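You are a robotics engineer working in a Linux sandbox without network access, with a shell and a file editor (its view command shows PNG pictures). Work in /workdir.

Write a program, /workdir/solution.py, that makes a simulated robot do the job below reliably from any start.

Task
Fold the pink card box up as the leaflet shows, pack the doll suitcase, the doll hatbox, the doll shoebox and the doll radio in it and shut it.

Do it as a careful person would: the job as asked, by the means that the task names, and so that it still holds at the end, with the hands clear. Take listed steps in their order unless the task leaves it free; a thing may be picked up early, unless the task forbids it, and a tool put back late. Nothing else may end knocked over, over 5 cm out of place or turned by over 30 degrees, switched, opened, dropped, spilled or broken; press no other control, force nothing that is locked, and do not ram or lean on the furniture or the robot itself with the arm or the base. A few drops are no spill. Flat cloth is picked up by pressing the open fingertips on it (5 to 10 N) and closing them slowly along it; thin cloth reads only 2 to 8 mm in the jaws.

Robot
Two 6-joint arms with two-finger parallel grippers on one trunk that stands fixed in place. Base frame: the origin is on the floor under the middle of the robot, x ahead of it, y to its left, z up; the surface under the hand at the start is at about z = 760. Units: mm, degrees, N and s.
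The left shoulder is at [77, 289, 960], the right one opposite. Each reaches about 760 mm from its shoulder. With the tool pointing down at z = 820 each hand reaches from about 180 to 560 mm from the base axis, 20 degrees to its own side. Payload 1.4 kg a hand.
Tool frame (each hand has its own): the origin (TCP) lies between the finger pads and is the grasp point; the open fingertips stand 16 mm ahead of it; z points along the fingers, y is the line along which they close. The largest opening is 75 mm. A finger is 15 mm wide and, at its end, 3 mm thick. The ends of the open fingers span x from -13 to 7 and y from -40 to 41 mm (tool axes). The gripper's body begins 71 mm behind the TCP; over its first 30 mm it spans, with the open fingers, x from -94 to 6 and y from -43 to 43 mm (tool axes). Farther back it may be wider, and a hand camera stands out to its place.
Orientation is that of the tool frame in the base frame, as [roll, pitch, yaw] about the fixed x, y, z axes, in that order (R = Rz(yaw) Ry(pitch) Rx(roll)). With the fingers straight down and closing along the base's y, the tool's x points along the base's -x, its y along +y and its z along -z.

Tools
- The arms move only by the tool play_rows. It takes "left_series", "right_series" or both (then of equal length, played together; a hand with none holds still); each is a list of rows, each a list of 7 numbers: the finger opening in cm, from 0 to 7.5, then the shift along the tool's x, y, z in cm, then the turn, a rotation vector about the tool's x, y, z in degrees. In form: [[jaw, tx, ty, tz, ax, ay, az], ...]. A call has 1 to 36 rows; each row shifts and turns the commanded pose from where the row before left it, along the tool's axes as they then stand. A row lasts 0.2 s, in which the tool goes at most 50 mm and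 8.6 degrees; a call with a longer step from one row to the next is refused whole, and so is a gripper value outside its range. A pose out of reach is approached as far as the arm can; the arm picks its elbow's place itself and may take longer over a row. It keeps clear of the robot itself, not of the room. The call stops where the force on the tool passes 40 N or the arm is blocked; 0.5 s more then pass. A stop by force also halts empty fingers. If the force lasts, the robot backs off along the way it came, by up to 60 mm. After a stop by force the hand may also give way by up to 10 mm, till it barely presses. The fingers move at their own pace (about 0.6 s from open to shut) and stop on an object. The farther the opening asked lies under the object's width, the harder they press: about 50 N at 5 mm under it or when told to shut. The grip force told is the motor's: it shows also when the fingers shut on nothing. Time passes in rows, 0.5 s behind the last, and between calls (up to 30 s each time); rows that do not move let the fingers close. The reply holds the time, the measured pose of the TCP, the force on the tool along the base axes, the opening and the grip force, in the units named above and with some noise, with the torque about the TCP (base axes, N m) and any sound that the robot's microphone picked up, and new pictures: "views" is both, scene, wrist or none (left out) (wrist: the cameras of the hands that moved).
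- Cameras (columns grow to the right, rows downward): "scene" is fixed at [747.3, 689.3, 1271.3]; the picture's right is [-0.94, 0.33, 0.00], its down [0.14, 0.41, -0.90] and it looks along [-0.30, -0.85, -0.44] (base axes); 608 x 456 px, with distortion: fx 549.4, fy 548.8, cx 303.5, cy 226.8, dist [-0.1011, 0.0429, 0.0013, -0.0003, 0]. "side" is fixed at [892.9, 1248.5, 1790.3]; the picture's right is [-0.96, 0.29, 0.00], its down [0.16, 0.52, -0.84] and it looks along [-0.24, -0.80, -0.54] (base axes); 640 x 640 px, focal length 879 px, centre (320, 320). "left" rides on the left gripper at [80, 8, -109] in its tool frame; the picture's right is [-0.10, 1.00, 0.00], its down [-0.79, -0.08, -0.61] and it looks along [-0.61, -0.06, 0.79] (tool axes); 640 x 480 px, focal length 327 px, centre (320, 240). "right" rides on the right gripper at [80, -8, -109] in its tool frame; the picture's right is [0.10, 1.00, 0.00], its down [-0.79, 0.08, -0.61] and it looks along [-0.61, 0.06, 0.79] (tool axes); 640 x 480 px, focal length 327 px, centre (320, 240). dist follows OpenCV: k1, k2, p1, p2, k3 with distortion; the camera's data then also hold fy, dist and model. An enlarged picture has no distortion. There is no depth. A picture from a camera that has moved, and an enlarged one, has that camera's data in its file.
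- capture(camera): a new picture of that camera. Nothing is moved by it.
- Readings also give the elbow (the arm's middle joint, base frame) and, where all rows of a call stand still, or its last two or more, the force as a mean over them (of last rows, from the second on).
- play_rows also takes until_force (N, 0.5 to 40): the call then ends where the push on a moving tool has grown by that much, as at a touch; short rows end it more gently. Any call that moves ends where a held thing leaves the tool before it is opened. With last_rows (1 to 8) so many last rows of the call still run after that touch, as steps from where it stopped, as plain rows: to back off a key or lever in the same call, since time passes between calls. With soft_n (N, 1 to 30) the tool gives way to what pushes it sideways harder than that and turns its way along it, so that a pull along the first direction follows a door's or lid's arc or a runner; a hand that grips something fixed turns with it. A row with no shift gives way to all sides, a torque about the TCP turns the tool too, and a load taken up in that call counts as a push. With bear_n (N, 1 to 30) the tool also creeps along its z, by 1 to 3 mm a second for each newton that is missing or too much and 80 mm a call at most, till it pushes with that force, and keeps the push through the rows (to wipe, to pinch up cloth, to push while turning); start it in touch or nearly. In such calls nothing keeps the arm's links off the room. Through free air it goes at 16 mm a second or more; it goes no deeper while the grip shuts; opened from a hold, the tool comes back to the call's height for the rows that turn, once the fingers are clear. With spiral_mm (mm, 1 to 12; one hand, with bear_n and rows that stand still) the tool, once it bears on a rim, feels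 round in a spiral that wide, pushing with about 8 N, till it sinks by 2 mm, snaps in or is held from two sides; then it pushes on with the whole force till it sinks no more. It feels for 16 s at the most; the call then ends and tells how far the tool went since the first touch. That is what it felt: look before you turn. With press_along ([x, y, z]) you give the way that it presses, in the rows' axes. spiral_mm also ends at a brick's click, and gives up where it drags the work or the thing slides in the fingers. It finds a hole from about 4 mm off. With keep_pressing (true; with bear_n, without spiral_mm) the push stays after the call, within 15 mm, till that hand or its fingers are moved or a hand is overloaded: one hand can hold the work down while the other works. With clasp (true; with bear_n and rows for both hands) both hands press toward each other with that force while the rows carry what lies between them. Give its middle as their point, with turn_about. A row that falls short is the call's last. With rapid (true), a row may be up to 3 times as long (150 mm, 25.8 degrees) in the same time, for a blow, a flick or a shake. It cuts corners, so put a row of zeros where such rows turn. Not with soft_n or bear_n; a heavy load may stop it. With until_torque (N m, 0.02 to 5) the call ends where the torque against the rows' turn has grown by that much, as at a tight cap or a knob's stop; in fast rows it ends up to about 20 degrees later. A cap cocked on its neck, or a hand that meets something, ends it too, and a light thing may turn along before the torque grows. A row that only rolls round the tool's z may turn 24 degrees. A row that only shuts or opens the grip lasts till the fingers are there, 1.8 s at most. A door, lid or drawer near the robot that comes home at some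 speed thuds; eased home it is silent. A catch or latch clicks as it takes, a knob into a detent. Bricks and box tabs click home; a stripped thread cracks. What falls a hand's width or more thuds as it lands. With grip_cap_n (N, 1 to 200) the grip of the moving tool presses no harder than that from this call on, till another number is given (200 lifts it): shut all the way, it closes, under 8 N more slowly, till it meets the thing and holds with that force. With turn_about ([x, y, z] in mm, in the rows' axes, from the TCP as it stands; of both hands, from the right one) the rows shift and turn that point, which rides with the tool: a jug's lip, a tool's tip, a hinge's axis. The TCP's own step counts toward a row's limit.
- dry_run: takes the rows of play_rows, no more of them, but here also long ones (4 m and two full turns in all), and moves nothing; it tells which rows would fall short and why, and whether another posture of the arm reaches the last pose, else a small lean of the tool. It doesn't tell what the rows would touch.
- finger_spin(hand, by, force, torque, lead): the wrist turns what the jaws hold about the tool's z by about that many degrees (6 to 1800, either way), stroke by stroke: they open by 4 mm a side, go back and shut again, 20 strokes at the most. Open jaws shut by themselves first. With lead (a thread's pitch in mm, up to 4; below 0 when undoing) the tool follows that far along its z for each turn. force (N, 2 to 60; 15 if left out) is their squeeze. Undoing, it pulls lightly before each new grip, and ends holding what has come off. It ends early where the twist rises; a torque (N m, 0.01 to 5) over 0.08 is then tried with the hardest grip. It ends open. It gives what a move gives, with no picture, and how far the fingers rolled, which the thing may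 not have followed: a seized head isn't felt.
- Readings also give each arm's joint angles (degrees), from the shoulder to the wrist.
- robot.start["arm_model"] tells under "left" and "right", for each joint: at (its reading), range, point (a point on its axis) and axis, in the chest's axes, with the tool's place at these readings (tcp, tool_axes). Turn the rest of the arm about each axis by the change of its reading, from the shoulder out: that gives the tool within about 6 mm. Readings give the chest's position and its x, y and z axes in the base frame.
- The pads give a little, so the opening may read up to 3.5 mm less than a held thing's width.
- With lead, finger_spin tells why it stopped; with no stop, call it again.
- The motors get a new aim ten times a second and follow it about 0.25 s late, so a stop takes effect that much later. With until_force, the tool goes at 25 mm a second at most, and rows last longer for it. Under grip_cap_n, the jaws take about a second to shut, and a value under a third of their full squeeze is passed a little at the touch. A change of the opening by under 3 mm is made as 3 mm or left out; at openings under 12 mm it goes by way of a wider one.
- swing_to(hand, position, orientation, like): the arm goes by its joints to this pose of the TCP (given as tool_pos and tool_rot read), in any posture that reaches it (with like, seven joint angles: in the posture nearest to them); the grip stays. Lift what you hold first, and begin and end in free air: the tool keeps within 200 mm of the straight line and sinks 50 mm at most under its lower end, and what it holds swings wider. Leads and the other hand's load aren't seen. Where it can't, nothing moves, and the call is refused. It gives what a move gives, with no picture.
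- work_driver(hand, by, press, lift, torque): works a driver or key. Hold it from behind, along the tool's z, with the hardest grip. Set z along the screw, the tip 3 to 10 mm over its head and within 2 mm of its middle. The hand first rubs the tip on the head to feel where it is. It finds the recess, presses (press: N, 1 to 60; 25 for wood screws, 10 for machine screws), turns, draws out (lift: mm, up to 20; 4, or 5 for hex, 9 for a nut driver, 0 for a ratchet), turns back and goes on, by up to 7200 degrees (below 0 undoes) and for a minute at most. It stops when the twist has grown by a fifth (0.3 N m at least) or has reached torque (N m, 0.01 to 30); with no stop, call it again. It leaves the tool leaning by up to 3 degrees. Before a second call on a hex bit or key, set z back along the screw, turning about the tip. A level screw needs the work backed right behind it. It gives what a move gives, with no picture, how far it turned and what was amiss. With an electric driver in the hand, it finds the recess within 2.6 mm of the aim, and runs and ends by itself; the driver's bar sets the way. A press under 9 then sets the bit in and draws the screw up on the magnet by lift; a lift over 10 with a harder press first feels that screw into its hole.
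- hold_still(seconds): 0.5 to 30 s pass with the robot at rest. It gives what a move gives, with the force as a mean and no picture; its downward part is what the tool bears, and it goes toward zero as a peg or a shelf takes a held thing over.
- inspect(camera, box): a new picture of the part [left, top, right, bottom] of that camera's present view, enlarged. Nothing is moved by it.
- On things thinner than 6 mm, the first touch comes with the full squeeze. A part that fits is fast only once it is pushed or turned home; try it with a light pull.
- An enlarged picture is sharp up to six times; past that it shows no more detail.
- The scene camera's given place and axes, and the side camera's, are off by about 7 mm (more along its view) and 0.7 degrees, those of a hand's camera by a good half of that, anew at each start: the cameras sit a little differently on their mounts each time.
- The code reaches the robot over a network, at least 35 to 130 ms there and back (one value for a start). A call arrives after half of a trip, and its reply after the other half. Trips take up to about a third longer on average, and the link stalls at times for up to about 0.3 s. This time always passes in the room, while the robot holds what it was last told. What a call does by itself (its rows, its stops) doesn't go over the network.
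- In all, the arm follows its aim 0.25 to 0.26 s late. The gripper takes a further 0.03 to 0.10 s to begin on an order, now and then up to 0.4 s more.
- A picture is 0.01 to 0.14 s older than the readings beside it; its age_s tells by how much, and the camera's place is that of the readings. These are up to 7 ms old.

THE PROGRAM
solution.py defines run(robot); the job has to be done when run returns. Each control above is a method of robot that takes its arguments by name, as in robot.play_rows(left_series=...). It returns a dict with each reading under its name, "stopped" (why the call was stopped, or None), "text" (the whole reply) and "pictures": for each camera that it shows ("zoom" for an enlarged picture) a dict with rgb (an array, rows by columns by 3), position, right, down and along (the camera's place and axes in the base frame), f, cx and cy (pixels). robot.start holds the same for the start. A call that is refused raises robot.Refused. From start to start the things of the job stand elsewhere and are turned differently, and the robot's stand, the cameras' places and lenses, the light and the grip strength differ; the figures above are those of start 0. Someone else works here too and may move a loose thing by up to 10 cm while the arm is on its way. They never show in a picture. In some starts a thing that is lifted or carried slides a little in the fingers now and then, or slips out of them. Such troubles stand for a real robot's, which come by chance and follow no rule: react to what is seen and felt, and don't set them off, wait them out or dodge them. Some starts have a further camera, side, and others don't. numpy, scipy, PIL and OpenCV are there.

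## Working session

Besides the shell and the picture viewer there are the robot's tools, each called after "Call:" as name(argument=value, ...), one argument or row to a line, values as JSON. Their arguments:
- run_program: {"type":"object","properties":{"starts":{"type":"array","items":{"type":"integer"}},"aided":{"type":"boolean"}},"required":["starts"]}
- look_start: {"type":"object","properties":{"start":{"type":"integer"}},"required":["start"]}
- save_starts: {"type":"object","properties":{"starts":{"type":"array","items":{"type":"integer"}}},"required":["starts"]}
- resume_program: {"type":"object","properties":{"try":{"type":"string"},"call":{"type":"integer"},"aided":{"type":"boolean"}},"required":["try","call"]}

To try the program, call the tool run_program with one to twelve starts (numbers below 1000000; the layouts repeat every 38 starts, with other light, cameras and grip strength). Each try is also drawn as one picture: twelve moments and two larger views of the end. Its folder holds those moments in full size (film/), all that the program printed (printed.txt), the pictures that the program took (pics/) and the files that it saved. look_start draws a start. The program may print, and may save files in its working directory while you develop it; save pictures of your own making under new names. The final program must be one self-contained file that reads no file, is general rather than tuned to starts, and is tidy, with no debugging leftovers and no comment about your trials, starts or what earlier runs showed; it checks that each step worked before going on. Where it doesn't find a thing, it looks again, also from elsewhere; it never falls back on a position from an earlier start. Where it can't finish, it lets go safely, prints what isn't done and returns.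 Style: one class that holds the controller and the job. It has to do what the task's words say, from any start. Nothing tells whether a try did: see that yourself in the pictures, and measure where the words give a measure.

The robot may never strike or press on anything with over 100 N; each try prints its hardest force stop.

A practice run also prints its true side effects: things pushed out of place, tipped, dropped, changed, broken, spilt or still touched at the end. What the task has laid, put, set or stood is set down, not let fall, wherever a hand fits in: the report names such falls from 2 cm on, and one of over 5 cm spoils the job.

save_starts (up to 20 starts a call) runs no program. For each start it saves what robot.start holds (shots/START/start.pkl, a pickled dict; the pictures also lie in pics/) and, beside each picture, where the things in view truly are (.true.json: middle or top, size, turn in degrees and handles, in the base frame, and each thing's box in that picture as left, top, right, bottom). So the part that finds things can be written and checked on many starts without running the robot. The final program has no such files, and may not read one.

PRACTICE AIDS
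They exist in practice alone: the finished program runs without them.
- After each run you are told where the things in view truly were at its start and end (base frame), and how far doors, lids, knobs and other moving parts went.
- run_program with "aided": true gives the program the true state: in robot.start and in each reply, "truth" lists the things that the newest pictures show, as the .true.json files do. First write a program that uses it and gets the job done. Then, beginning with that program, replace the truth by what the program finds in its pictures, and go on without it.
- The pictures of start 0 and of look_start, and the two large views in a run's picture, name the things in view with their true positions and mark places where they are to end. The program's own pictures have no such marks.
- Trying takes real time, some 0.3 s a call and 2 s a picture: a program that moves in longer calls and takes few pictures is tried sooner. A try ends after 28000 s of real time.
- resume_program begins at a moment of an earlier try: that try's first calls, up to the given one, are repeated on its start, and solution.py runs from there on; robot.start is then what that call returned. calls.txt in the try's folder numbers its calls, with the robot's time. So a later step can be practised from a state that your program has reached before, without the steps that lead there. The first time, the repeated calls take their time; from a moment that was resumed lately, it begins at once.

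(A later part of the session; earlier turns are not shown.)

```bash
cd /workdir; cat src/b_core.py | head -330
```

```text
# The estimate: the box's x, y and yaw; its creases; for each arm the joint offsets, the camera's mount and the
# foot's place; each fixed camera's error; and the play of the joints in the newest picture.
BOX, CREASES = np.arange(3), np.arange(3, 18)
ARM = {'left': np.arange(18, 35), 'right': np.arange(35, 52)}
FIXED = {'scene': np.arange(52, 58), 'side': np.arange(58, 64)}
PLAY = np.arange(64, 70)
PARK = {'left': np.array([-25, -5, 95, 70, 90, 0.]), 'right': np.array([-10, -5, 95, 70, 90, 0.])}
PLAY_SPREAD = np.array([.12, .06, .06, .1, .1, .1])


class Trouble(Exception):
    """A step can't be done."""


class BoxJob:
    def __init__(self, robot):
        self.robot, self.reply = robot, robot.start
        self.random = np.random.default_rng(0)
        self.x = np.zeros(70)
        spread = np.r_[15, 15, 2, [.2] * 15, ([2] * 6 + [4, 4, 9] + [.5] * 3 + [5, 5, 3, .2, .2]) * 2,
                       [7, 7, 12, .7, .7, .7] * 2, PLAY_SPREAD]
        self.P = np.diag(spread ** 2)
        self.aim = {hand: forward(hand, self.reading(hand)) for hand in SIDE}
        self.goal = {hand: self.reading(hand) for hand in SIDE}
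        self.jaw = {hand: 75.0 for hand in SIDE}
        self.drag = {hand: np.array([.25, .55, .5, .38, .38, .35]) for hand in SIDE}
        self.force = {hand: np.zeros(3) for hand in SIDE}
        self.blocks, self.hold = {}, None

    # ------------------------------------------------------------ where things are

    def reading(self, hand):
        return np.array(self.reply[hand + '_joint angles'], float)[[0, 1, 3, 4, 5, 6]]

    def opening(self, hand):
        return float(self.reply[hand + '_grip_width'])

    def angle(self, name):
        return self.x[CREASES[NUMBER[name]]]

    def angles(self, **changes):
        angles = self.x[CREASES]
        for name, angle in changes.items():
            angles[NUMBER[name]] = angle
        return angles

    def shape(self, anchor='base', **changes):
        """The panels' frames after these changes of the creases, if one panel stays where it is."""
        (turns, shifts), (old_turns, old_shifts) = panel_frames(self.angles(**changes)), panel_frames(self.angles())
        k = NUMBER[anchor]
        back = old_turns[k] @ turns[k].T
        return back @ turns, (shifts - shifts[k]) @ back.T + old_shifts[k]

    def box_frame(self, x=None):
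        x = self.x if x is None else x
        return about(Z, x[2]), np.array([x[0], x[1], TABLE])

    def arm_frame(self, hand, x=None):
        """Turn and shift from the frame in which an arm's joints are reckoned to the box frame."""
        x = self.x if x is None else x
        axes, origin = self.box_frame(x)
        error = x[ARM[hand]]
        tilt = turn([*error[15:], 0])
        return axes.T @ tilt, axes.T @ (arm_foot(hand) - tilt @ arm_foot(hand) + error[12:15] - origin)

    def tool(self, hand, q=None, x=None):
        """The tool's true place and axes in the box frame, at these joint readings."""
        x = self.x if x is None else x
        axes, shift = self.arm_frame(hand, x)
        place, tool = forward(hand, (self.reading(hand) if q is None else q) + x[ARM[hand][:6]])
        return place @ axes.T + shift, axes @ tool

    def joints(self, hand, place, tool):
        """The joint readings that put the tool at poses of the box frame, and the room left in reach."""
        axes, shift = self.arm_frame(hand)
        q, room = inverse(hand, (place - shift) @ axes, axes.T @ tool)
        q = q - self.x[ARM[hand][:6]]
        return q, np.minimum(room, np.minimum(q - LIMITS[:, 0], LIMITS[:, 1] - q).min(-1))

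    def mount(self, hand, x):
        axes, place = MOUNT[hand]
        return axes @ turn(x[ARM[hand][9:12]]), place + axes @ x[ARM[hand][6:9]]

    def camera(self, picture, x):
        """A picture's camera in the box frame."""
        name = picture['name']
        if name in SIDE:
            place, tool = self.tool(name, picture['joints'][name] + x[PLAY], x)
            axes, offset = self.mount(name, x)
            return tool @ axes, place + tool @ offset
        (axes, place), (box, origin) = picture['told'], self.box_frame(x)
        return box.T @ axes @ turn(x[FIXED[name][3:]]), box.T @ (place + axes @ x[FIXED[name][:3]] - origin)

    def arm_balls(self, hand, q, opening):
        """Centres (box frame) and radii of the balls that outline an arm."""
        axes, shift = self.arm_frame(hand)
        place, tool, points, directions = chain(hand, q + self.x[ARM[hand][:6]])
        balls, (links, radii) = hand_balls(round(opening)), link_balls(points, directions, SIDE[hand])
        centres = np.concatenate([place[..., None, :] + balls[:, :3] @ np.swapaxes(tool, -1, -2), links], -2)
        return centres @ axes.T + shift, np.r_[balls[:, 3], radii]

    # ------------------------------------------------------------ seeing

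    def shoot(self, name, box=None):
        if box is None:
            return self.develop(name, self.robot.capture(camera=name)['pictures'][name])
        return self.develop(name, self.robot.inspect(camera=name, box=[int(v) for v in box])['pictures']['zoom'])

    def develop(self, name, picture):
        image = cv2.GaussianBlur(picture['rgb'].astype(np.float32), (0, 0), .6)
        return dict(picture, name=name, image=image, told=told_camera(picture),
                    joints={hand: self.reading(hand) for hand in SIDE},
                    openings={hand: self.opening(hand) for hand in SIDE})

    def arm_mask(self, picture, x):
        """The pixels that the arms may cover."""
        axes, eye = self.camera(picture, x)
        mask = np.zeros(picture['rgb'].shape[:2], np.uint8)
        for hand in SIDE:
            q, opening = picture['joints'][hand], picture['openings'][hand]
            place, tool = self.tool(hand, q, x)
            own = hand == picture['name']
            for side in (1, -1):
                seen = (finger_points(side, opening) @ tool.T + place - eye) @ axes
                for piece in np.concatenate([seen[:-1], seen[1:]], 1):
                    if piece[:, 2].min() > 10:
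                        cv2.fillConvexPoly(mask, cv2.convexHull(np.int32(project(picture, piece))), 1)
            centres, radii = self.arm_balls(hand, q, opening)
            for centre, radius in zip((centres - eye) @ axes, radii):
                if radius > 0 and centre[2] > 2 * radius and not (own and radius > 15):
                    cv2.circle(mask, np.int32(project(picture, centre)).tolist(),
                               int(1.3 * radius * picture['f'] / centre[2]), 1, -1)
        return cv2.dilate(mask, np.ones((9, 9), np.uint8))

    def edge_marks(self, picture, x, reach, mask):
        """Finds the card's cut edges near where the estimate x puts them."""
        axes, eye = self.camera(picture, x)
        frames = panel_frames(x[CREASES])
        k = EDGES[:, 0].astype(int)
        turns, shifts = frames[0][k], frames[1][k]
        normal = turns[:, :, 2]
        facing = (normal * unit(eye - apply(turns, np.c_[EDGES[:, 1:3], 0 * k + 1.5]) - shifts)).sum(1)
        flat = np.c_[EDGES[:, 1:3], np.where(facing > 0, 3., 0.)]
        points, outward = apply(turns, flat) + shifts, apply(turns[:, :, :2], EDGES[:, 3:5])

        def pixel(p):
            return project(picture, (p - eye) @ axes)

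        at = pixel(points)
        along = unit(pixel(points + np.cross(normal, outward)) - at)
        across = np.c_[along[:, 1], -along[:, 0]]
        across *= np.sign((across * (pixel(points + outward) - at)).sum(1))[:, None]
        cut = ((pixel(points - 3 * normal * np.sign(facing)[:, None]) - at) * across).sum(1)
        use = (abs(facing) > .2) & ((points - eye) @ axes[:, 2] > 30) & (at > 3).all(1) & \
              (at < np.array(mask.shape[::-1]) - 4).all(1)
        use &= ~card_between(frames, eye, points - 2 * outward, k) & ~card_between(frames, eye, points, k)
        use &= (cut > 1.5) | (k == 0) | ~card_between(frames, eye, points + 2.5 * outward, k, 9)
        use[use] = mask[at[use, 1].astype(int), at[use, 0].astype(int)] == 0
        if not use.any():
            return None
        k, flat, at, along, across = k[use], flat[use], at[use], along[use], across[use]
        steps = np.arange(-reach - 4, reach + 4.01, .5)
        grid = at[:, None] + steps[:, None] * across[:, None]
        colour = sum(sample(picture['image'], grid + j * along[:, None]) for j in (-1, 0, 1)) / 3
        pink = colour[..., 0] - colour[..., 1]
        fall, inside = pink[:, 6:-10] - pink[:, 10:-6], pink[:, 2:-14]
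        good = (inside > .14 * colour[:, 2:-14, 0]) & (inside > 14) & \
               (np.minimum(pink[:, 11:-5], pink[:, 13:-3]) < .72 * inside) & (sample(mask, grid)[:, 12:-4] == 0)
        score = np.where(good, fall / np.maximum(inside, 1), 0)
        peak = (score >= np.roll(score, 1, 1)) & (score > np.roll(score, -1, 1)) & (score > .16)
        peak[:, [0, -1]] = False
        weight = np.where(peak, np.minimum(score, .4) * np.exp(-.5 * (steps[8:-8] / (.8 * reach)) ** 2), 0)
        found, best = weight.max(1) > 0, np.clip(weight.argmax(1), 1, fall.shape[1] - 2)
        a, b, c = (fall[np.arange(len(k)), best + j] for j in (-1, 0, 1))
        offset = steps[8:-8][best] + .5 * np.clip(.5 * (a - c) / np.minimum(a - 2 * b + c, -1e-6), -1, 1)
        return dict(panel=k[found], flat=flat[found], across=across[found], sought=k,
                    pixel=(at + offset[:, None] * across)[found])

    def edge_misses(self, picture, x, marks):
        """How far the estimate x misses the marks, in pixels, and how that changes with x."""
        axes, eye = self.camera(picture, x)
        turns, shifts = panel_frames(x[CREASES])
        k = marks['panel']
        points = apply(turns[k], marks['flat']) + shifts[k]

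        def miss(p):
            return ((project(picture, (p - eye) @ axes) - marks['pixel']) * marks['across']).sum(1)

        misses = miss(points)
        slope = np.stack([miss(points + .01 * e) - misses for e in (X, Y, Z)], 1) / .01
        by_camera = -np.c_[slope, np.radians(np.cross(points - eye, slope))]
        name = picture['name']
        free = np.r_[BOX, ARM[name], PLAY] if name in SIDE else np.r_[BOX, FIXED[name]]
        J = np.zeros((len(k), len(x)))
        for i in free:
            moved_axes, moved_eye = self.camera(picture, x + .01 * (np.arange(len(x)) == i))
            change = moved_axes @ axes.T
            J[:, i] = by_camera @ np.r_[moved_eye - eye, np.degrees(change[[2, 0, 1], [1, 2, 0]])] / .01
        for j, (_, point, axis, *_) in enumerate(PANELS.values()):
            swing = np.cross(turns[j] @ axis, points - turns[j] @ point - shifts[j])
            J[:, CREASES[j]] = np.radians((slope * swing).sum(1)) * CARRIED[k, j]
        return misses, J

    def fit(self, picture, x, reaches, mask):
        """Fits the estimate to a picture, beginning at x. Gives a score, the estimate, its information and the marks."""
        known = np.linalg.inv(self.P)
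        for reach in reaches:
            marks = self.edge_marks(picture, x, reach, mask)
            if marks is None or len(marks['panel']) < 8:
                return -np.inf, x, known, None
            misses, J = self.edge_misses(picture, x, marks)
            for scale in np.maximum(.6, reach / np.array([3, 5, 7, 9])):
                weight = .25 / (1 + (misses / scale) ** 2) ** 2 / scale ** 2
                information = known + J.T * weight @ J
                step = -np.linalg.solve(information, J.T @ (weight * misses) + known @ (x - self.x))
                x, misses = x + step, misses + J @ step
        marks['misses'] = misses
        return np.exp(-misses ** 2).sum() - (x - self.x) @ known @ (x - self.x), x, information, marks

    def study(self, picture, tries=1):
        """Takes a picture's edges into the estimate."""
        self.forget(PLAY, PLAY_SPREAD)
        self.x[PLAY] = 0
        if picture['name'] in SIDE and picture['openings'][picture['name']] > 30:
            self.study_fingers(picture)
        mask = self.arm_mask(picture, self.x)
        starts = [self.x] + list(self.random.multivariate_normal(self.x, self.P * .6, tries - 1))
        reaches = (20, 12, 6, 3, 3) if tries > 1 else (10, 6, 3, 3)
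        _, x, information, marks = max((self.fit(picture, x, reaches, mask) for x in starts), key=lambda fit: fit[0])
        if marks is not None:
            self.x, self.P = x, np.linalg.inv(information)
        return marks

    def study_fingers(self, picture):
        """The fingertips in a hand's own picture tell where its camera sits."""
        hand = picture['name']

        def pixels(x):
            axes, place = self.mount(hand, x)
            tips = np.array([[7, side * (picture['openings'][hand] / 2 + 1.3), 13.2] for side in (1, -1)])
            return project(picture, (tips - place) @ axes).ravel()

        tips = [fingertip(picture, guess + [0, 4]) for guess in pixels(self.x).reshape(2, 2)]
        if all(tip is not None for tip in tips):
            self.measure(lambda x: pixels(x) - np.ravel(tips), ARM[hand][6:12], 1.0)

    def measure(self, miss, free, spread):
        """Takes a measurement into the estimate, unless it is too unlikely."""
        misses = np.atleast_1d(miss(self.x))
        J = np.zeros((len(misses), len(self.x)))
        for i in free:
            J[:, i] = (miss(self.x + .01 * (np.arange(len(self.x)) == i)) - misses) / .01
        expected = J @ self.P @ J.T + spread ** 2 * np.eye(len(misses))
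        if misses @ np.linalg.solve(expected, misses) > 12 + 2 * len(misses):
            return False
        gain = self.P @ J.T @ np.linalg.inv(expected)
        self.x, self.P = self.x - gain @ misses, self.P - gain @ expected @ gain.T
        return True

    def forget(self, which, spread):
        self.P[which], self.P[:, which] = 0, 0
        self.P[which, which] = np.square(spread)

    def doubt(self, which, spread):
        self.P[which, which] += np.square(spread)

    # ------------------------------------------------------------ keeping clear

    def gaps(self, hand, q, opening, frames=None, skip=(), other=None):
        """The arm's least distance from the table, the card, the things around and the other arm."""
        centres, radii = self.arm_balls(hand, q, opening)
        big, radii = (radii > 0) | (np.arange(len(radii)) % 7 == 0), radii + LOOSE
        frames = frames or panel_frames(self.angles())
        low = centres[..., 2] - radii
        gaps = {'table': low.min(-1)}
        for k, name in enumerate(NAMES):
            if name not in skip:
                corners = PANELS[name][3] @ frames[0][k][:, :2].T + frames[1][k]
                beyond = np.maximum(corners.min(0) - 3 - centres, centres - corners.max(0) - 3).max(-1) - radii
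                near = beyond < 20
                beyond[near] = panel_gap(frames, name, centres[near]) - np.broadcast_to(radii, near.shape)[near]
                gaps[name] = beyond.min(-1)
        axes, origin = self.box_frame()
        world = centres[..., big, :] @ axes.T + origin
        for name, (block_axes, middle, half) in self.blocks.items():
            if name not in skip:
                beyond = abs((world - middle) @ block_axes) - half
                gaps[name] = (np.linalg.norm(np.maximum(beyond, 0), axis=-1) + np.minimum(beyond.max(-1), 0)
                              - radii[big]).min(-1)
        if 'arm' not in skip:
            other = (self.reading(OTHER[hand]), self.jaw[OTHER[hand]]) if other is None else other
            gaps['arm'] = self.apart(hand, q, opening, *other)
        return gaps

    def apart(self, hand, q, opening, other_q, other_opening):
        """The least distance between the arms."""
        (mine, radii), (theirs, _) = self.arm_balls(hand, q, opening), self.arm_balls(OTHER[hand], other_q, other_opening)
        big = (radii > 0) | (np.arange(len(radii)) % 9 == 0)
        mine, theirs, radii = np.float32(mine[..., big, :]), np.float32(theirs[..., big, :]), np.float32(radii + LOOSE)[big]
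        squares = (mine ** 2).sum(-1)[..., None] + (theirs ** 2).sum(-1)[..., None, :] - 2 * mine @ np.swapaxes(theirs, -1, -2)
        return (np.sqrt(np.maximum(squares, 0)) - radii[:, None] - radii).min((-1, -2))

    def clearance(self, hand, q, opening, **options):
        return np.min(list(self.gaps(hand, q, opening, **options).values()), 0)

    def way_between(self, hand, start, end, opening, margin, other, tries):
        """Joint readings of a free way from start to end, through as few stops as can be found."""
        def free(a, b):
            q = np.linspace(a, b, int(abs(b - a).max() / 2.5) + 2)
            ease = np.minimum(abs(q - start).max(1) / 2 + ends[0], abs(q - end).max(1) / 2 + ends[1])
            return (self.clearance(hand, q, opening, other=other) >= np.minimum(margin, ease)).all()

        ends = self.clearance(hand, np.array([start, end]), opening, other=other) - 1
        if self.apart(hand, end, opening, *other) < 3:
            return None
        if free(start, end):
            return [end]
        trees = [[[start]], [[end]]]
        for count in range(tries):
            tree, facing = trees[count % 2], trees[1 - count % 2]
            branch = tree[self.random.integers(len(tree))]
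            stop = branch[-1] + self.random.random() * .5 * (facing[0][0] - branch[-1]) + \
                self.random.random() * (self.random.normal(size=6) * [10, 8, 12, 20, 20, 30] - [0, 15, 0, 0, 0, 0])
            stop = np.clip(stop, LIMITS[:, 0] + 6, LIMITS[:, 1] - 6)
            if inverse(hand, *forward(hand, stop))[1] < 3 or abs(inverse(hand, *forward(hand, stop))[0] - stop).max() > .1 \
                    or not free(branch[-1], stop):
                continue
            tree.append(branch + [stop])
```

```bash
cd /workdir; cat src/b_core.py | tail -n +331
```

```text
            for rest in sorted(facing, key=lambda b: len(b) * 30 + abs(b[-1] - stop).max())[:3]:
                if free(stop, rest[-1]):
                    way = tree[-1] + rest[::-1]
                    return (way[::-1] if count % 2 else way)[1:]
        return None

    # ------------------------------------------------------------ moving

    def note(self, reply):
        self.reply = reply

    def rows(self, hand, goals, jaws, extra=None):
        """Rows that lead the joints through these readings, with an allowance for their friction."""
        rows, last = [], self.goal[hand]
        for i, (goal, jaw) in enumerate(zip(goals, jaws)):
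            order = goal + self.drag[hand] * np.clip((goal - last) / .06, -1, 1) + (0 if extra is None else extra[i])
            (place, axes), (old_place, old_axes) = forward(hand, order), self.aim[hand]
            swing = turn_of(old_axes.T @ axes)
            count = int(max(np.linalg.norm(place - old_place) / 48, np.linalg.norm(swing) / 8.4)) + 1
            for j in range(count):
                shift = (old_axes @ turn(swing * j / count)).T @ (place - old_place) / count
                rows.append([float(v) for v in (np.clip(jaw, 0, 75) / 10, *shift / 10, *swing / count)])
            self.aim[hand], last = (place, axes), goal
        self.goal[hand], self.jaw[hand] = last, float(jaws[-1])
        return rows

    def play(self, hand, goals, jaw=None, extra=None, **options):
        goals = np.reshape(goals, (-1, 6))
        rows = self.rows(hand, goals, np.broadcast_to(self.jaw[hand] if jaw is None else jaw, len(goals)), extra)
        return all(self.send(hand, rows[i:i + 36], **options) for i in range(0, len(rows), 36))

    def send(self, hand, rows, **options):
        """Plays rows and tells whether they ran to their end. If not, the hand's goal is where it has got to."""
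        self.note(self.robot.play_rows(**{hand + '_series': rows}, **options))
        if self.reply['stopped'] or 'out of reach' in self.reply['text']:
            self.aim[hand], self.goal[hand] = forward(hand, self.reading(hand)), self.reading(hand)
            self.force[hand] = np.zeros(3)
            return False
        return True

    def clamp(self, hand, jaw, force=200):
        """Moves the fingers alone, and gives the opening that they come to."""
        for _ in range(3):
            if self.send(hand, [[float(jaw) / 10, 0, 0, 0, 0, 0, 0]] * 2, grip_cap_n=force):
                break
        self.jaw[hand] = float(jaw)
        return self.opening(hand)

    def travel(self, hand, way, jaw):
        """Takes a hand through free air, by way of these joint readings."""
        stops = [self.reading(hand), *way]
        goals = []
        for a, b in zip(stops[:-1], stops[1:]):
            places, axes = forward(hand, np.linspace(a, b, 9))
            length = np.linalg.norm(np.diff(places, axis=0), axis=1).max() * 8
            swing = np.linalg.norm(turn_of(np.swapaxes(axes[:-1], 1, 2) @ axes[1:]), axis=1).max() * 8
            count = int(max(length / 34, swing / 6)) + 2
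            share = np.linspace(0, 1, count + 1)[1:, None]
            goals += list(a + (b - a) * (share - .1 * sin(360 * share)))
        return self.play(hand, goals, jaw)

    def line(self, hand, place, axes=None, step=8):
        """Joint readings along a straight line from the hand's goal to a pose of the box frame."""
        start, start_axes = self.tool(hand, self.goal[hand])
        swing = np.zeros(3) if axes is None else turn_of(axes @ start_axes.T)
        share = np.linspace(0, 1, int(max(np.linalg.norm(place - start), 2 * np.linalg.norm(swing)) / step) + 2)[1:, None]
        return self.joints(hand, start + share * (place - start), turn(share * swing) @ start_axes)[0]

    def push(self, hand, q, force, tip=(0, 0, 15)):
        """What to add to joint readings so that a point of the tool pushes with a force (box frame)."""
        place, axes = forward(hand, q)
        lever = jacobian(hand, q, (place + axes @ np.array(tip, float))[..., None, :])
        return np.degrees(apply(lever, np.asarray(force, float) @ self.arm_frame(hand)[0]) / STIFFNESS)

    def follow(self, hand, places, axes=None, jaws=None, forces=0., tip=(0, 0, 15), step=4, **options):
        """Leads the tool through poses of the box frame, while a point of it pushes with these forces."""
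        places = np.reshape(places, (-1, 3))
        last = (*self.tool(hand, self.goal[hand]), self.jaw[hand], self.force[hand])
        keys = zip(places, np.broadcast_to(last[1] if axes is None else axes, (len(places), 3, 3)),
                   np.broadcast_to(last[2] if jaws is None else jaws, len(places)), np.broadcast_to(forces, places.shape))
        path = []
        for key in keys:
            swing = turn_of(key[1] @ last[1].T)
            length = max(np.linalg.norm(key[0] - last[0]), 1.5 * np.linalg.norm(swing), abs(key[2] - last[2]) / 2)
            for u in np.linspace(0, 1, int(max(length / step, np.linalg.norm(key[3] - last[3]) / 4)) + 2)[1:]:
                path.append([turn(u * swing) @ last[1] if i == 1 else last[i] + u * (key[i] - last[i]) for i in range(4)])
            last = key
        places, axes, jaws, forces = map(np.array, zip(*path))
        goals, self.force[hand] = self.joints(hand, places, axes)[0], forces[-1]
        return self.play(hand, goals, jaws, self.push(hand, goals, forces, tip), **options)

    def leans(self, most=60, count=6000):
        """Random tool axes that lean from straight down by no more than so much."""
        lean, bearing = most * np.sqrt(self.random.random(count)), self.random.uniform(0, 360, count)
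        return turn(np.c_[cos(bearing), sin(bearing), 0 * lean] * lean[:, None]) @ \
            about(Z, self.random.uniform(0, 360, count)) @ DOWN

    # ------------------------------------------------------------ getting to know the arms

    def calibrate(self, hand, count=5):
        """Looks at the blank from several sides, so that the estimate learns the arm's errors."""
        axes = self.leans(55, 20000)
        places = self.random.uniform([-170, -140, 70], [170, 140, 170], (len(axes), 3))
        q, room = self.joints(hand, places, axes)
        eye, view = places + axes @ MOUNT[hand][1], axes @ MOUNT[hand][0] @ unit(Z - .25 * Y)
        spot = eye - view * (eye[:, 2:] / np.minimum(view[:, 2:], -.01))
        q = q[(room > 7) & (view[:, 2] < -.5) & (abs(spot[:, 0]) < 80) & (abs(spot[:, 1] - 10) < 120)][:150]
        q = q[self.clearance(hand, q, 75) > 45]
        seen = []
        for i in range(count):
            weights = np.array([2, 1.5, 1, 1, 1.5, .6])
            if seen:
                k = np.min([np.linalg.norm((q - old) * weights, axis=1) for old in seen], 0).argmax()
            else:
                k = np.linalg.norm((q - self.reading(hand)) * weights, axis=1).argmin()
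            seen.append(q[k])
            self.bring({hand: (q[k], 75)}, margin=35)
            self.study(self.shoot(hand), tries=10 if i < 3 else 1)
```

```bash
cd /workdir; cat src/c_job.py
```

```text
    # ------------------------------------------------------------ choosing poses

    def options(self, hand, move, count):
        """The best of a move's variants that this hand can do: their numbers, joint readings and merits."""
        q, room = self.joints(hand, move.places, move.axes)
        room = room.min(1)
        merit = move.merit + .3 * np.minimum(room, 18)
        order = np.argsort(self.random.normal(size=len(room)) * (1 + count / 50) - merit)
        order, found = order[room[order] > 5], np.zeros(0, int)
        for first in range(0, min(len(order), 600), 3 * count):
            keep = order[first:first + 3 * count]
            for k, (jaw, shape) in enumerate(zip(move.jaws, move.shapes)):
                if len(keep):
                    gaps = self.gaps(hand, q[keep, k], jaw, shape, skip=('arm', *move.skip))
                    slack = np.min([gap for name, gap in gaps.items() if name not in move.touch], 0)
                    merit[keep] = np.minimum(merit[keep], move.merit[keep] + .3 * np.minimum(room[keep], 18) + .5 * (slack - 8))
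                    keep = keep[(slack > 1.5) & (np.min(list(gaps.values()), 0) > -3)]
            found = np.r_[found, keep]
            if len(found) >= count:
                break
        found = found[np.argsort(-merit[found])][:count]
        return found, q[found], merit[found]

    def holds(self, hand, move, region):
        """Ways for a hand to pin the box down with its shut fingers, somewhere between two corners, during a move."""
        axes = self.leans(50, 2500)
        spots = np.c_[self.random.uniform(*region, (len(axes), 2)), np.full(len(axes), 51. if region == FRONT_TOP else 3.)]
        tips = foremost(axes, -Z) + np.outer(-2 * np.sign(axes[:, 2, 1]), Y)
        merit = -.1 * acos(-axes[:, 2, 2]) - .02 * np.linalg.norm(spots[:, :2] - np.mean(region, 0), axis=1)
        if self.hold and self.hold.hand == hand and np.array_equal(np.clip(self.hold.spot[:2], *region), self.hold.spot[:2]):
            axes[0], spots[0], tips[0], merit[0] = self.hold.axes, self.hold.spot, self.hold.tip, 6
        shapes = move.shapes[::-max(1, len(move.shapes) // 4)]
        places = (spots - apply(axes, tips))[:, None] + np.outer([30] + [0] * len(shapes), Z)
        under = [name for name in NAMES if panel_gap(self.shape(), name, spots).min() < 5 and
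                 (region == FRONT_TOP or abs(self.angle(name)) < 20)]
        return SimpleNamespace(places=places, axes=axes[:, None], jaws=[0] * (len(shapes) + 1), shapes=[self.shape(), *shapes],
                               merit=merit, touch=('table', *under), skip=(), spot=spots, tip=tips)

    def arrange(self, moves, region=None, press=0., hands=SIDE):
        """Chooses a hand and a variant for a move, pins the box with the other hand if a region is named for
        that, and brings the hand to the move's first pose."""
        choices, pools, best = [], {}, (-np.inf,)
        for move, hand in product(moves if isinstance(moves, list) else [moves], hands):
            move.axes = np.broadcast_to(move.axes, move.places.shape + (3,))
            choices += [(merit, hand, move, number, q) for number, q, merit in zip(*self.options(hand, move, 24))]
        for merit, hand, move, number, q in sorted(choices, key=lambda choice: -choice[0]):
            if not region:
                best = max(best, (merit, hand, move, number, q, None), key=lambda choice: choice[0])
                continue
            if (hand, id(move)) not in pools:
                holds = self.holds(OTHER[hand], move, region)
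                pools[hand, id(move)] = holds, *self.options(OTHER[hand], holds, 200)
            holds, held, held_q, both = pools[hand, id(move)]
            both = merit + both + 4
            rest = np.nonzero(both > best[0] + 1)[0]
            for k in (0, *range(1, len(q), 2)):
                if len(rest):
                    apart = self.apart(hand, q[k], move.jaws[k], held_q[rest, min(k, 1)], 0)
                    both[rest] = np.minimum(both[rest], merit + pools[hand, id(move)][3][rest] + .2 * apart)
                    rest = rest[(apart > 5) & (both[rest] > best[0])]
            if len(rest):
                j = held[rest[both[rest].argmax()]]
                best = both[rest].max(), hand, move, number, q, SimpleNamespace(
                    hand=OTHER[hand], axes=holds.axes[j, 0], spot=holds.spot[j], tip=holds.tip[j])
        if len(best) == 1:
            raise Trouble('no pose of the arms reaches the place')
        _, hand, move, number, q, hold = best
        ends = {hand: (q[0], move.jaws[0])}
        if not (hold and self.hold and np.array_equal(self.hold.spot, hold.spot)):
            self.unpin()
            if hold:
                ends[hold.hand] = self.joints(hold.hand, hold.spot - hold.axes @ hold.tip + 30 * Z, hold.axes)[0], 0
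            elif self.apart(hand, q, 75, self.reading(OTHER[hand]), 75).min() < 25:
                ends[OTHER[hand]] = PARK[OTHER[hand]], self.jaw[OTHER[hand]]
        self.bring(ends)
        if hold:
            self.pin(hold, press)
        return hand, SimpleNamespace(**{
            name: value[number] if isinstance(value, np.ndarray) and len(value) == len(move.merit) else value
            for name, value in vars(move).items()})

    def bring(self, ends, margin=10):
        """Takes the hands to their joint readings and openings, one after the other, parking one if it is in the way."""
        orders = [[(hand, *ends[hand]) for hand in order] for order in permutations(ends)]
        parked = {hand: (hand, PARK[hand], self.jaw[hand]) for hand in ends}
        orders += [[parked[order[-1][0]], *order] for order in orders] + \
                  [[parked[step[0]] for step in order] + order for order in orders if len(order) > 1]
        for tries, order in product((0, 60, 400), orders):
            state, ways = {hand: (self.reading(hand), self.jaw[hand]) for hand in SIDE}, []
            for hand, end, jaw in order:
                ways.append(self.way_between(hand, state[hand][0], end, max(jaw, state[hand][1]), margin, state[OTHER[hand]], tries))
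                state[hand] = end, jaw
                if ways[-1] is None:
                    break
            else:
                return all(self.travel(hand, way, jaw) for (hand, _, jaw), way in zip(order, ways))
        raise Trouble('the arms find no free way')

    def pin(self, hold, press):
        """Presses the box on the table with a force."""
        hand, place = hold.hand, hold.spot - hold.axes @ hold.tip
        if not self.hold:
            self.follow(hand, [place + 8 * Z, place - Z, place - Z], hold.axes, forces=[0 * Z, -2 * Z, press], tip=hold.tip, step=6)
        elif np.linalg.norm(self.force[hand] - press) > 1:
            self.follow(hand, self.tool(hand, self.goal[hand])[0], forces=press, tip=hold.tip)
        self.hold = hold

    def unpin(self):
        if self.hold:
            hand, place = self.hold.hand, self.tool(self.hold.hand, self.goal[self.hold.hand])[0]
            self.follow(hand, [place, place + 35 * Z], tip=self.hold.tip, step=9)
            self.hold = None

    def stay(self, hand):
        """Takes the pose that a hand has got to as its goal, and gives its place."""
        self.goal[hand] = self.reading(hand)
        return self.tool(hand)[0]

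    # ------------------------------------------------------------ folding

    def upright(self, across, lean, pitch=35, count=1500):
        """Tool axes whose fingers close along a level direction and lean toward it, and the finger on that side."""
        side = self.random.choice([-1., 1.], count)
        y = np.outer(side, across)
        pitches = self.random.uniform(-pitch, pitch, count)
        axes = about(np.cross(Z, across), self.random.uniform(*lean, count)) @ about(across, pitches) @ \
            np.stack([np.cross(y, -Z), y, 0 * y - Z], -1)
        return axes, side, -.1 * abs(pitches)

    def edge_stroke(self, name, length, along, angles, depths, jaws):
        """A move in which the outer finger's pad follows the free edge of a panel that rises from the table."""
        _, point, axis, *_ = PANELS[name]
        out, angles = np.cross(Z, axis), np.array(angles, float)
        axes, side, merit = self.upright(out, (4, 8))
        jaws = np.r_[jaws[0], jaws[0], jaws]
        tips = foremost(axes, -Z)[:, None] + np.multiply.outer(np.outer(side, jaws / 2), Y)
        shift = self.random.uniform(*along, len(axes))
        radial, normal = (np.outer(f(angles), out) + np.outer(g(angles), Z) for f, g in ((cos, sin), (sin, lambda a: -cos(a))))
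        path = point + 1.5 * normal + radial * np.where(angles < 82, length, length - 11)[:, None] \
            - np.outer(depths, Z + .1 * out)
        path = np.r_[[path[0] * [1, 1, 0] + 4 * out + 30 * Z, path[0] * [1, 1, 0] + 4 * out], path]
        places = path + np.outer(shift, abs(axis))[:, None] - apply(axes[:, None], tips)
        return SimpleNamespace(places=places, axes=axes[:, None], jaws=jaws, tip=tips[:, 0],
                               shapes=[self.shape()] * 2 + [self.shape(**{name: a}) for a in angles],
                               merit=merit - .03 * abs(shift - np.mean(along)), touch=('table', PANELS[name][0], 'base'),
                               skip=[other for other in NAMES if name in carriers(other)])

    def break_crease(self, name, length, along, region, force, top=32):
        """Lifts a panel that lies flat by the friction of a fingertip on its edge, so that it stays a little ajar."""
        out, angles = np.cross(Z, PANELS[name][2]), np.linspace(0, top, 5)
        hand, move = self.arrange(self.edge_stroke(name, length, along, angles, [0] * 5, [30] * 5), region,
                                  .35 * force * out - min(28, 2.4 * force) * Z)
        self.follow(hand, move.places[1] - 1.5 * Z, move.axes[1], tip=move.tip)
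        self.follow(hand, self.stay(hand), forces=-force * out - 2 * Z, tip=move.tip)
        arc = move.places[3:] - move.places[2] + self.stay(hand)
        slopes = .8 * angles[1:] - 20
        forces = force * (np.outer(-cos(slopes), out) - np.outer(sin(slopes), Z))
        self.follow(hand, arc, forces=forces, tip=move.tip)
        self.follow(hand, self.stay(hand) + np.outer([0, 1], 10 * out + 15 * Z), tip=move.tip, step=9)

    def fold_over(self, name, length, along, region, force, press):
        """Pushes a panel that is ajar up and over, presses it nearly flat, and lets it come back."""
        out = np.cross(Z, PANELS[name][2])
        angles = np.r_[np.linspace(min(max(self.angle(name), 4), 60), 78, 6), 90, 105, 120, 135, 150, 176]
        depths = np.where(angles < 82, np.minimum(length * sin(angles), 7 + angles / 10), 0)
        move = self.edge_stroke(name, length, along, angles, depths, np.interp(angles, [45, 90], [60, 30]))
        hand, move = self.arrange(move, region, -min(28, 2.8 * force) * Z)
        self.follow(hand, move.places[1] - Z, move.axes[1], tip=move.tip)
        forces = np.outer(np.interp(angles, [45, 80, 135, 176], [-force, -.6 * force, -.6 * force, -.25 * press]), out) + \
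            np.outer(np.interp(angles, [0, 15, 40, 90, 135, 176], [0, .25 * force, .25 * force, 0, -force, -press]), Z)
        self.follow(hand, move.places[2:], jaws=move.jaws[2:], forces=forces, tip=move.tip)
        self.follow(hand, [*move.places[:7:-1], move.places[8] + 14 * out, move.places[8] + 14 * out + 30 * Z], tip=move.tip, step=7)

    def grip(self, name, spots, inward, slant, shapes, count=2500, opening=36, **more):
        """A move in which the fingers come over a panel's edge, take it by its faces and go with it through these shapes."""
        k, side = NUMBER[name], self.random.choice([-1., 1.], count)
        slants, share = self.random.uniform(*slant, count), self.random.random(count)
        y, z = np.outer(side, Z), apply(about(Z, slants), inward)
        axes = np.stack([np.cross(y, z), y, z], -1)
        places = np.c_[spots[0] + np.outer(share, np.subtract(spots[1], spots[0])), np.full(count, 1.5)]
        shapes = [self.shape()] * 2 + shapes
        turns, shifts = np.array([s[0][k] for s in shapes]), np.array([s[1][k] for s in shapes])
        places = places[:, None] - np.eye(len(shapes))[0, :, None] * 45 * z[:, None]
        return SimpleNamespace(**dict(
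            places=apply(turns, places) + shifts, axes=turns @ axes[:, None], jaws=[opening] * 2 + [3] * (len(shapes) - 2),
            shapes=shapes, side=side, merit=-.06 * abs(slants - np.mean(slant)) - 2 * abs(share - .5), touch=(), skip=(name,)) | more)

    def take(self, hand, move):
        self.follow(hand, move.places[1], move.axes[1], step=7)
        self.play(hand, [self.goal[hand]] * 3, 0)

    def let_go(self, hand, opening=36, way=45):
        place, axes = self.tool(hand, self.goal[hand])
        self.follow(hand, [place, place - way * axes[:, 2]], jaws=opening, step=8)

    def break_front(self, top=42):
        """Pins the front wall and tips the rest of the blank up by a side, so that the front stays ajar."""
        shapes = [self.shape('front', front=a) for a in np.linspace(0, top, 5)[1:]]
        moves = [self.grip(name, [(s * 131, 15), (s * 131, 50)], -s * X, (-45, 45), shapes) for name, s in (('sideL', -1), ('sideR', 1))]
        hand, move = self.arrange(moves, ((-22, -92), (22, -83)), -22 * Z)
        self.take(hand, move)
        lift = move.axes[2:] @ move.axes[1].T @ Z
        self.follow(hand, move.places[2:], move.axes[2:], forces=2.5 * lift, step=6)
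        self.follow(hand, move.places[-2:0:-1], move.axes[-2:0:-1], step=8)
        self.let_go(hand)

    def touching(self, name, spots, shapes, axes, side=0):
        """Where a fingertip is when its finger just touches a panel's outer face, over these spots of the panel and
        in these shapes, and the points of the panel that it touches. Side names the finger, or is 0 for both."""
        balls, k = hand_balls(0), NUMBER[name]
        finger = balls[(balls[:, 3] == 0) & (balls[:, 2] > -46), :3] - TIP
        mine = np.outer(np.broadcast_to(side, len(axes)), finger[:, 1]) >= 0
        axes, tips, contacts = np.broadcast_to(axes, (len(axes), len(shapes), 3, 3)), [], []
        for i, ((x, y, gap), (turns, shifts)) in enumerate(zip(spots, shapes)):
            flat = finger @ np.swapaxes(axes[:, i], 1, 2) @ turns[k] + [x, y, 0]
            first = np.where((outside(name, flat) < 0) & mine, flat[..., 2], -99).argmax(1)
            contacts.append(flat[np.arange(len(flat)), first])
            tips.append(turns[k] @ [x, y, 0] + shifts[k] - np.outer(contacts[-1][:, 2] + gap, turns[k][:, 2]))
        return np.stack(tips, 1), np.stack(contacts, 1)

    def ear_move(self, name, propped):
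        """A move that swings an ear in and pinches it on its side. Unless the other ear props the side, it is
        pushed near its foot, or the side would tip in and the ear's corner catch on the floor."""
        (sx, sy), wall, start = np.sign(PANELS[name][3][0]), PANELS[name][0], min(self.angle(name), 70)
        angles = np.r_[start, start, [a for a in (-20, 5, 30, 55, 80, 105, 130, 155, 180) if a > start + 5]]
        heights = np.interp(angles, [80, 130], [28 if propped else 18, 33])
        spots = np.c_[sx * (96.5 + heights), sy * np.interp(angles, [55, 130], [114, 104]), np.r_[12, 12, 0 * angles[3:], -6]]
        shapes = [self.shape(**{name: a, wall: np.interp(a, [30, 105], [88, 92])}) for a in angles]
        axes, side, merit = self.upright(-sx * X, (0, 0), 45, 2000)
        twist = self.random.uniform(-1, 1, (len(axes), 3)) * [20, 25, 50] * self.random.random((len(axes), 1))
        axes = turn(twist[:, None] * np.interp(angles, [30, 105], [1, 0])[:, None]) @ axes[:, None]
        tips, contacts = self.touching(name, spots, shapes, axes, side)
        high, far = (abs(contacts[..., :2]) - [96.5, 68.3]).T
        tipping = (high / np.maximum(far, 1))[(angles > 0) & (angles < 100)].mean(0)
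        merit = .6 * merit - (4 if propped else 20) * tipping - .02 * np.linalg.norm(twist, axis=1)
        jaws = np.clip(98 - sx * tips[..., 0] + np.interp(angles, [30, 55, 80, 180], [-50, -20, 12, -4]), 0, 75)
        places = tips - apply(axes, finger_tip(side[:, None], jaws))
        places[:, 0] += (68 - heights[0]) * Z
        forces = 2 * np.c_[-sx * cos(angles), -sy * sin(angles), 0 * angles] * (angles < 170)[:, None]
        return SimpleNamespace(places=places, axes=axes, openings=jaws, jaws=np.median(jaws, 0), shapes=shapes, merit=merit,
                               touch=(wall,), skip=(name,), forces=forces, name=name)

    def fold_ear(self, names, propped):
        """Folds one of these ears so far that it springs back to square, and gives its name."""
        hand, move = self.arrange([self.ear_move(name, propped) for name in names], ((-70, -100), (70, 110)), -16 * Z)
        self.follow(hand, move.places[1], move.axes[1], move.openings[1], step=9)
        self.follow(hand, move.places[2:], move.axes[2:], move.openings[2:], move.forces[2:], step=6)
        place = move.places[-1] * [0, 1, 1] + np.sign(move.places[-1, 0]) * (89 if propped else 96) * X
        self.follow(hand, [place, place + 36 * Z], jaws=12, step=6)
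        return move.name

    def steer(self, hand, move, keys, forces, share=1.):
        """Follows some of a move's poses one by one, and learns how much of these forces the card really takes."""
        for k in keys:
            self.follow(hand, move.places[k], move.axes[k], move.jaws[k], share * forces[k], step=5)
            (place, axes), (goal, goal_axes) = self.tool(hand), self.tool(hand, self.goal[hand])
            aside, aside_axes = self.tool(hand, self.goal[hand] + self.push(hand, self.goal[hand], forces[k]))
            ahead, given = (forces[k] @ (p + a @ TIP - goal - goal_axes @ TIP) for p, a in ((place, axes), (aside, aside_axes)))
            share = np.clip(share - .8 * ahead / given, .5, 1.7)
            print('      share', share)
        return share

    def roll_front(self):
        """Stands the front wall up, rolls its top and the inner wall over the ears and pinches the tabs home.
        One fingertip leads the inner wall, and the other finger comes down outside the front wall."""
        axes, side, merit = self.upright(-Y, (-3, 3), 30)
        start = min(self.angle('front') + .5 * (self.angle('top') + self.angle('inner')), 50)
        keys = []
        for a in np.linspace(start, 88, 6):
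            keys.append((-75.5 - 101.4 * cos(a), max(101.4 * sin(a) - np.interp(a, [40, 88], [13, 22]), 2), 0, 12,
                         a, 0, 0, np.interp(a, [15, 45], [5.5, 2]), np.interp(a, [15, 45, 88], [1.5, .6, 0])))
        for a, room, lean in ((25, -20, 14), (45, 0, 16), (65, 15, 18), (85, 18, 20), (105, 12, 20), (118, 2, 14)):
            top = min(a - 12, 90)
            y = -71 + 6.9 * sin(top) + 28 * sin(a) - (3.5 if a < 90 else 1.5) * cos(a)
            keys.append((y, 49.5 + 6.9 * cos(top) + 28 * cos(a) + 1.5 * sin(a), max(y + 73 + room, 0) / cos(lean), lean,
                         90, top, a - top, 5 * max(cos(a), 0), -np.interp(a, [85, 118], [5.5, 8]) * sin(a)))
        y, z, *rest = keys[0]
        keys = np.array([(y - 6, z + 35, *rest), (y - 6, z, *rest), *keys, (-39, 22, 34, 4, 90, 90, 48, 2, -8),
                         (-39, 5, 34, 0, 90, 90, 56, 2, -7), (-39, 75, 34, 0, 90, 90, 90, 0, 0)])
        axes = about(X, keys[:, 3]) @ axes[:, None]
        tips = foremost(axes[:, -1], -Z)[:, None] - np.multiply.outer(np.outer(side, keys[:, 2] / 2), Y)
        shift = self.random.uniform(-45, 45, len(axes))
        places = np.c_[0 * keys[:, 0], keys[:, :2]] + np.outer(shift, X)[:, None] - apply(axes, tips)
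        move = SimpleNamespace(places=places, axes=axes, jaws=keys[:, 2], merit=merit - .05 * abs(shift), touch=('table',),
                               shapes=[self.shape(front=a, top=b, inner=c) for a, b, c in keys[:, 4:7]],
                               skip=('front', 'top', 'inner'))
        hand, move = self.arrange(move, ((-70, 5), (70, 60)), -22 * Z)
        forces = np.c_[0 * keys[:, 0], keys[:, 7:]]
        self.follow(hand, move.places[1], move.axes[1], step=7)
        self.follow(hand, move.places[2:8], move.axes[2:8], move.jaws[2:8], forces[2:8], step=6)
        self.steer(hand, move, range(8, 13), forces)
        BoxJob.follow(self, hand, move.places[13:16], move.axes[13:16], move.jaws[13:16], forces[13:16], step=4)
        self.status(hand, 'down')
        low = move.places[15] + 5 * Z
        self.follow(hand, low)
        self.clamp(hand, 0, 20); self.status(hand, 'clamp'); print(self.reply[hand + '_finger_force'])
        low = self.stay(hand)
        for f in (6, 12, 18, 24):
            BoxJob.follow(self, hand, low, forces=-f * Z); self.status(hand, f'press {f}')
        BoxJob.follow(self, hand, self.stay(hand))
        self.clamp(hand, 26); self.status(hand, 'open')
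        self.follow(hand, low + np.outer([0, 70], Z), jaws=26, step=6)

    def wall_grips(self, shapes, walls=('sideL', 'sideR', 'front')):
        """Moves in which a hand takes the box by a wall and goes with it through these shapes."""
        spots = {'sideL': ([(-128, -35), (-128, 35)], X), 'sideR': ([(128, -35), (128, 35)], -X), 'front': ([(-60, -103), (60, -103)], Y)}
        return [self.grip(name, *spots[name], (-65, 65), shapes, skip=(name, 'top', 'inner')[:3 if name == 'front' else 1]) for name in walls]

    def tip_box(self, name, top):
        """Tips the box over the crease of a panel that lies flat, so that the panel stays ajar."""
        shapes = [self.shape(name, **{name: a}) for a in np.linspace(self.angle(name), top, 6)[1:]]
        hand, move = self.arrange(self.wall_grips(shapes, ('sideL', 'sideR')))
        self.take(hand, move)
        self.follow(hand, move.places[2:], move.axes[2:], forces=-2.5 * Z, step=6)
        self.follow(hand, move.places[-2:0:-1], move.axes[-2:0:-1], step=9)
        self.let_go(hand)

    def slide(self, shift, yaw):
        """Slides the box along the table."""
        turns, shifts = self.shape()
        shapes = [(about(Z, u * yaw) @ turns, shifts @ about(Z, u * yaw).T + u * np.array([*shift, 0])) for u in (.25, .5, .75, 1)]
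        hand, move = self.arrange(self.wall_grips(shapes))
        self.take(hand, move)
        self.follow(hand, move.places[2:], move.axes[2:], step=7)
        self.x[BOX] += np.r_[self.box_frame()[0][:2, :2] @ shift, yaw]
        self.let_go(hand)

    def raise_lid(self, top=150):
        """Hooks a finger behind a wing and pushes the lid up and well over, so that it comes back nearly upright."""
        start = self.angle('back') + self.angle('lid')
        totals = np.r_[start, start, np.linspace(start, 100, 5), 118, 134, top]
        lids = np.interp(totals, [start, 101, 180], [self.angle('lid'), 11, 90])
        shapes = [self.shape(back=total - lid, lid=lid) for total, lid in zip(totals, lids)]
        moves = []
        for name, s in (('wingR', 1), ('wingL', -1)):
            axes, side, merit = self.upright(Y, (-25, 10))
            tips = foremost(axes, -Z) + np.outer(side * 15, Y)
            spots = np.c_[0 * totals + 112 * s, np.interp(totals, [60, 100], [239, 215]), 0 * totals]
            path = np.array([turns[NUMBER[name]] @ spot + shifts[NUMBER[name]] for spot, (turns, shifts) in zip(spots, shapes)])
            path += np.outer(np.interp(totals, [60, 100], [-14, 0]), Z)
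            path[:2] += [[0, 12, 45], [0, 12, 0]]
            moves.append(SimpleNamespace(places=path - apply(axes, tips)[:, None], axes=axes[:, None], jaws=0 * totals + 30, shapes=shapes,
                                         merit=merit, touch=('flap', 'lid'), skip=(name,)))
        hand, move = self.arrange(moves, FRONT_TOP, -22 * Z)
        forces = np.c_[0 * totals, -np.interp(totals, [30, 90, top], [2.4, 1.4, 1]), np.interp(totals, [30, 90, top], [.6, -.5, -1.8])]
        self.follow(hand, move.places[1], move.axes[1], step=9)
        self.follow(hand, move.places[2:], forces=forces[2:], step=7)
        self.follow(hand, [*move.places[:3:-1], move.places[4] + 50 * Z + 15 * Y], step=12)
```

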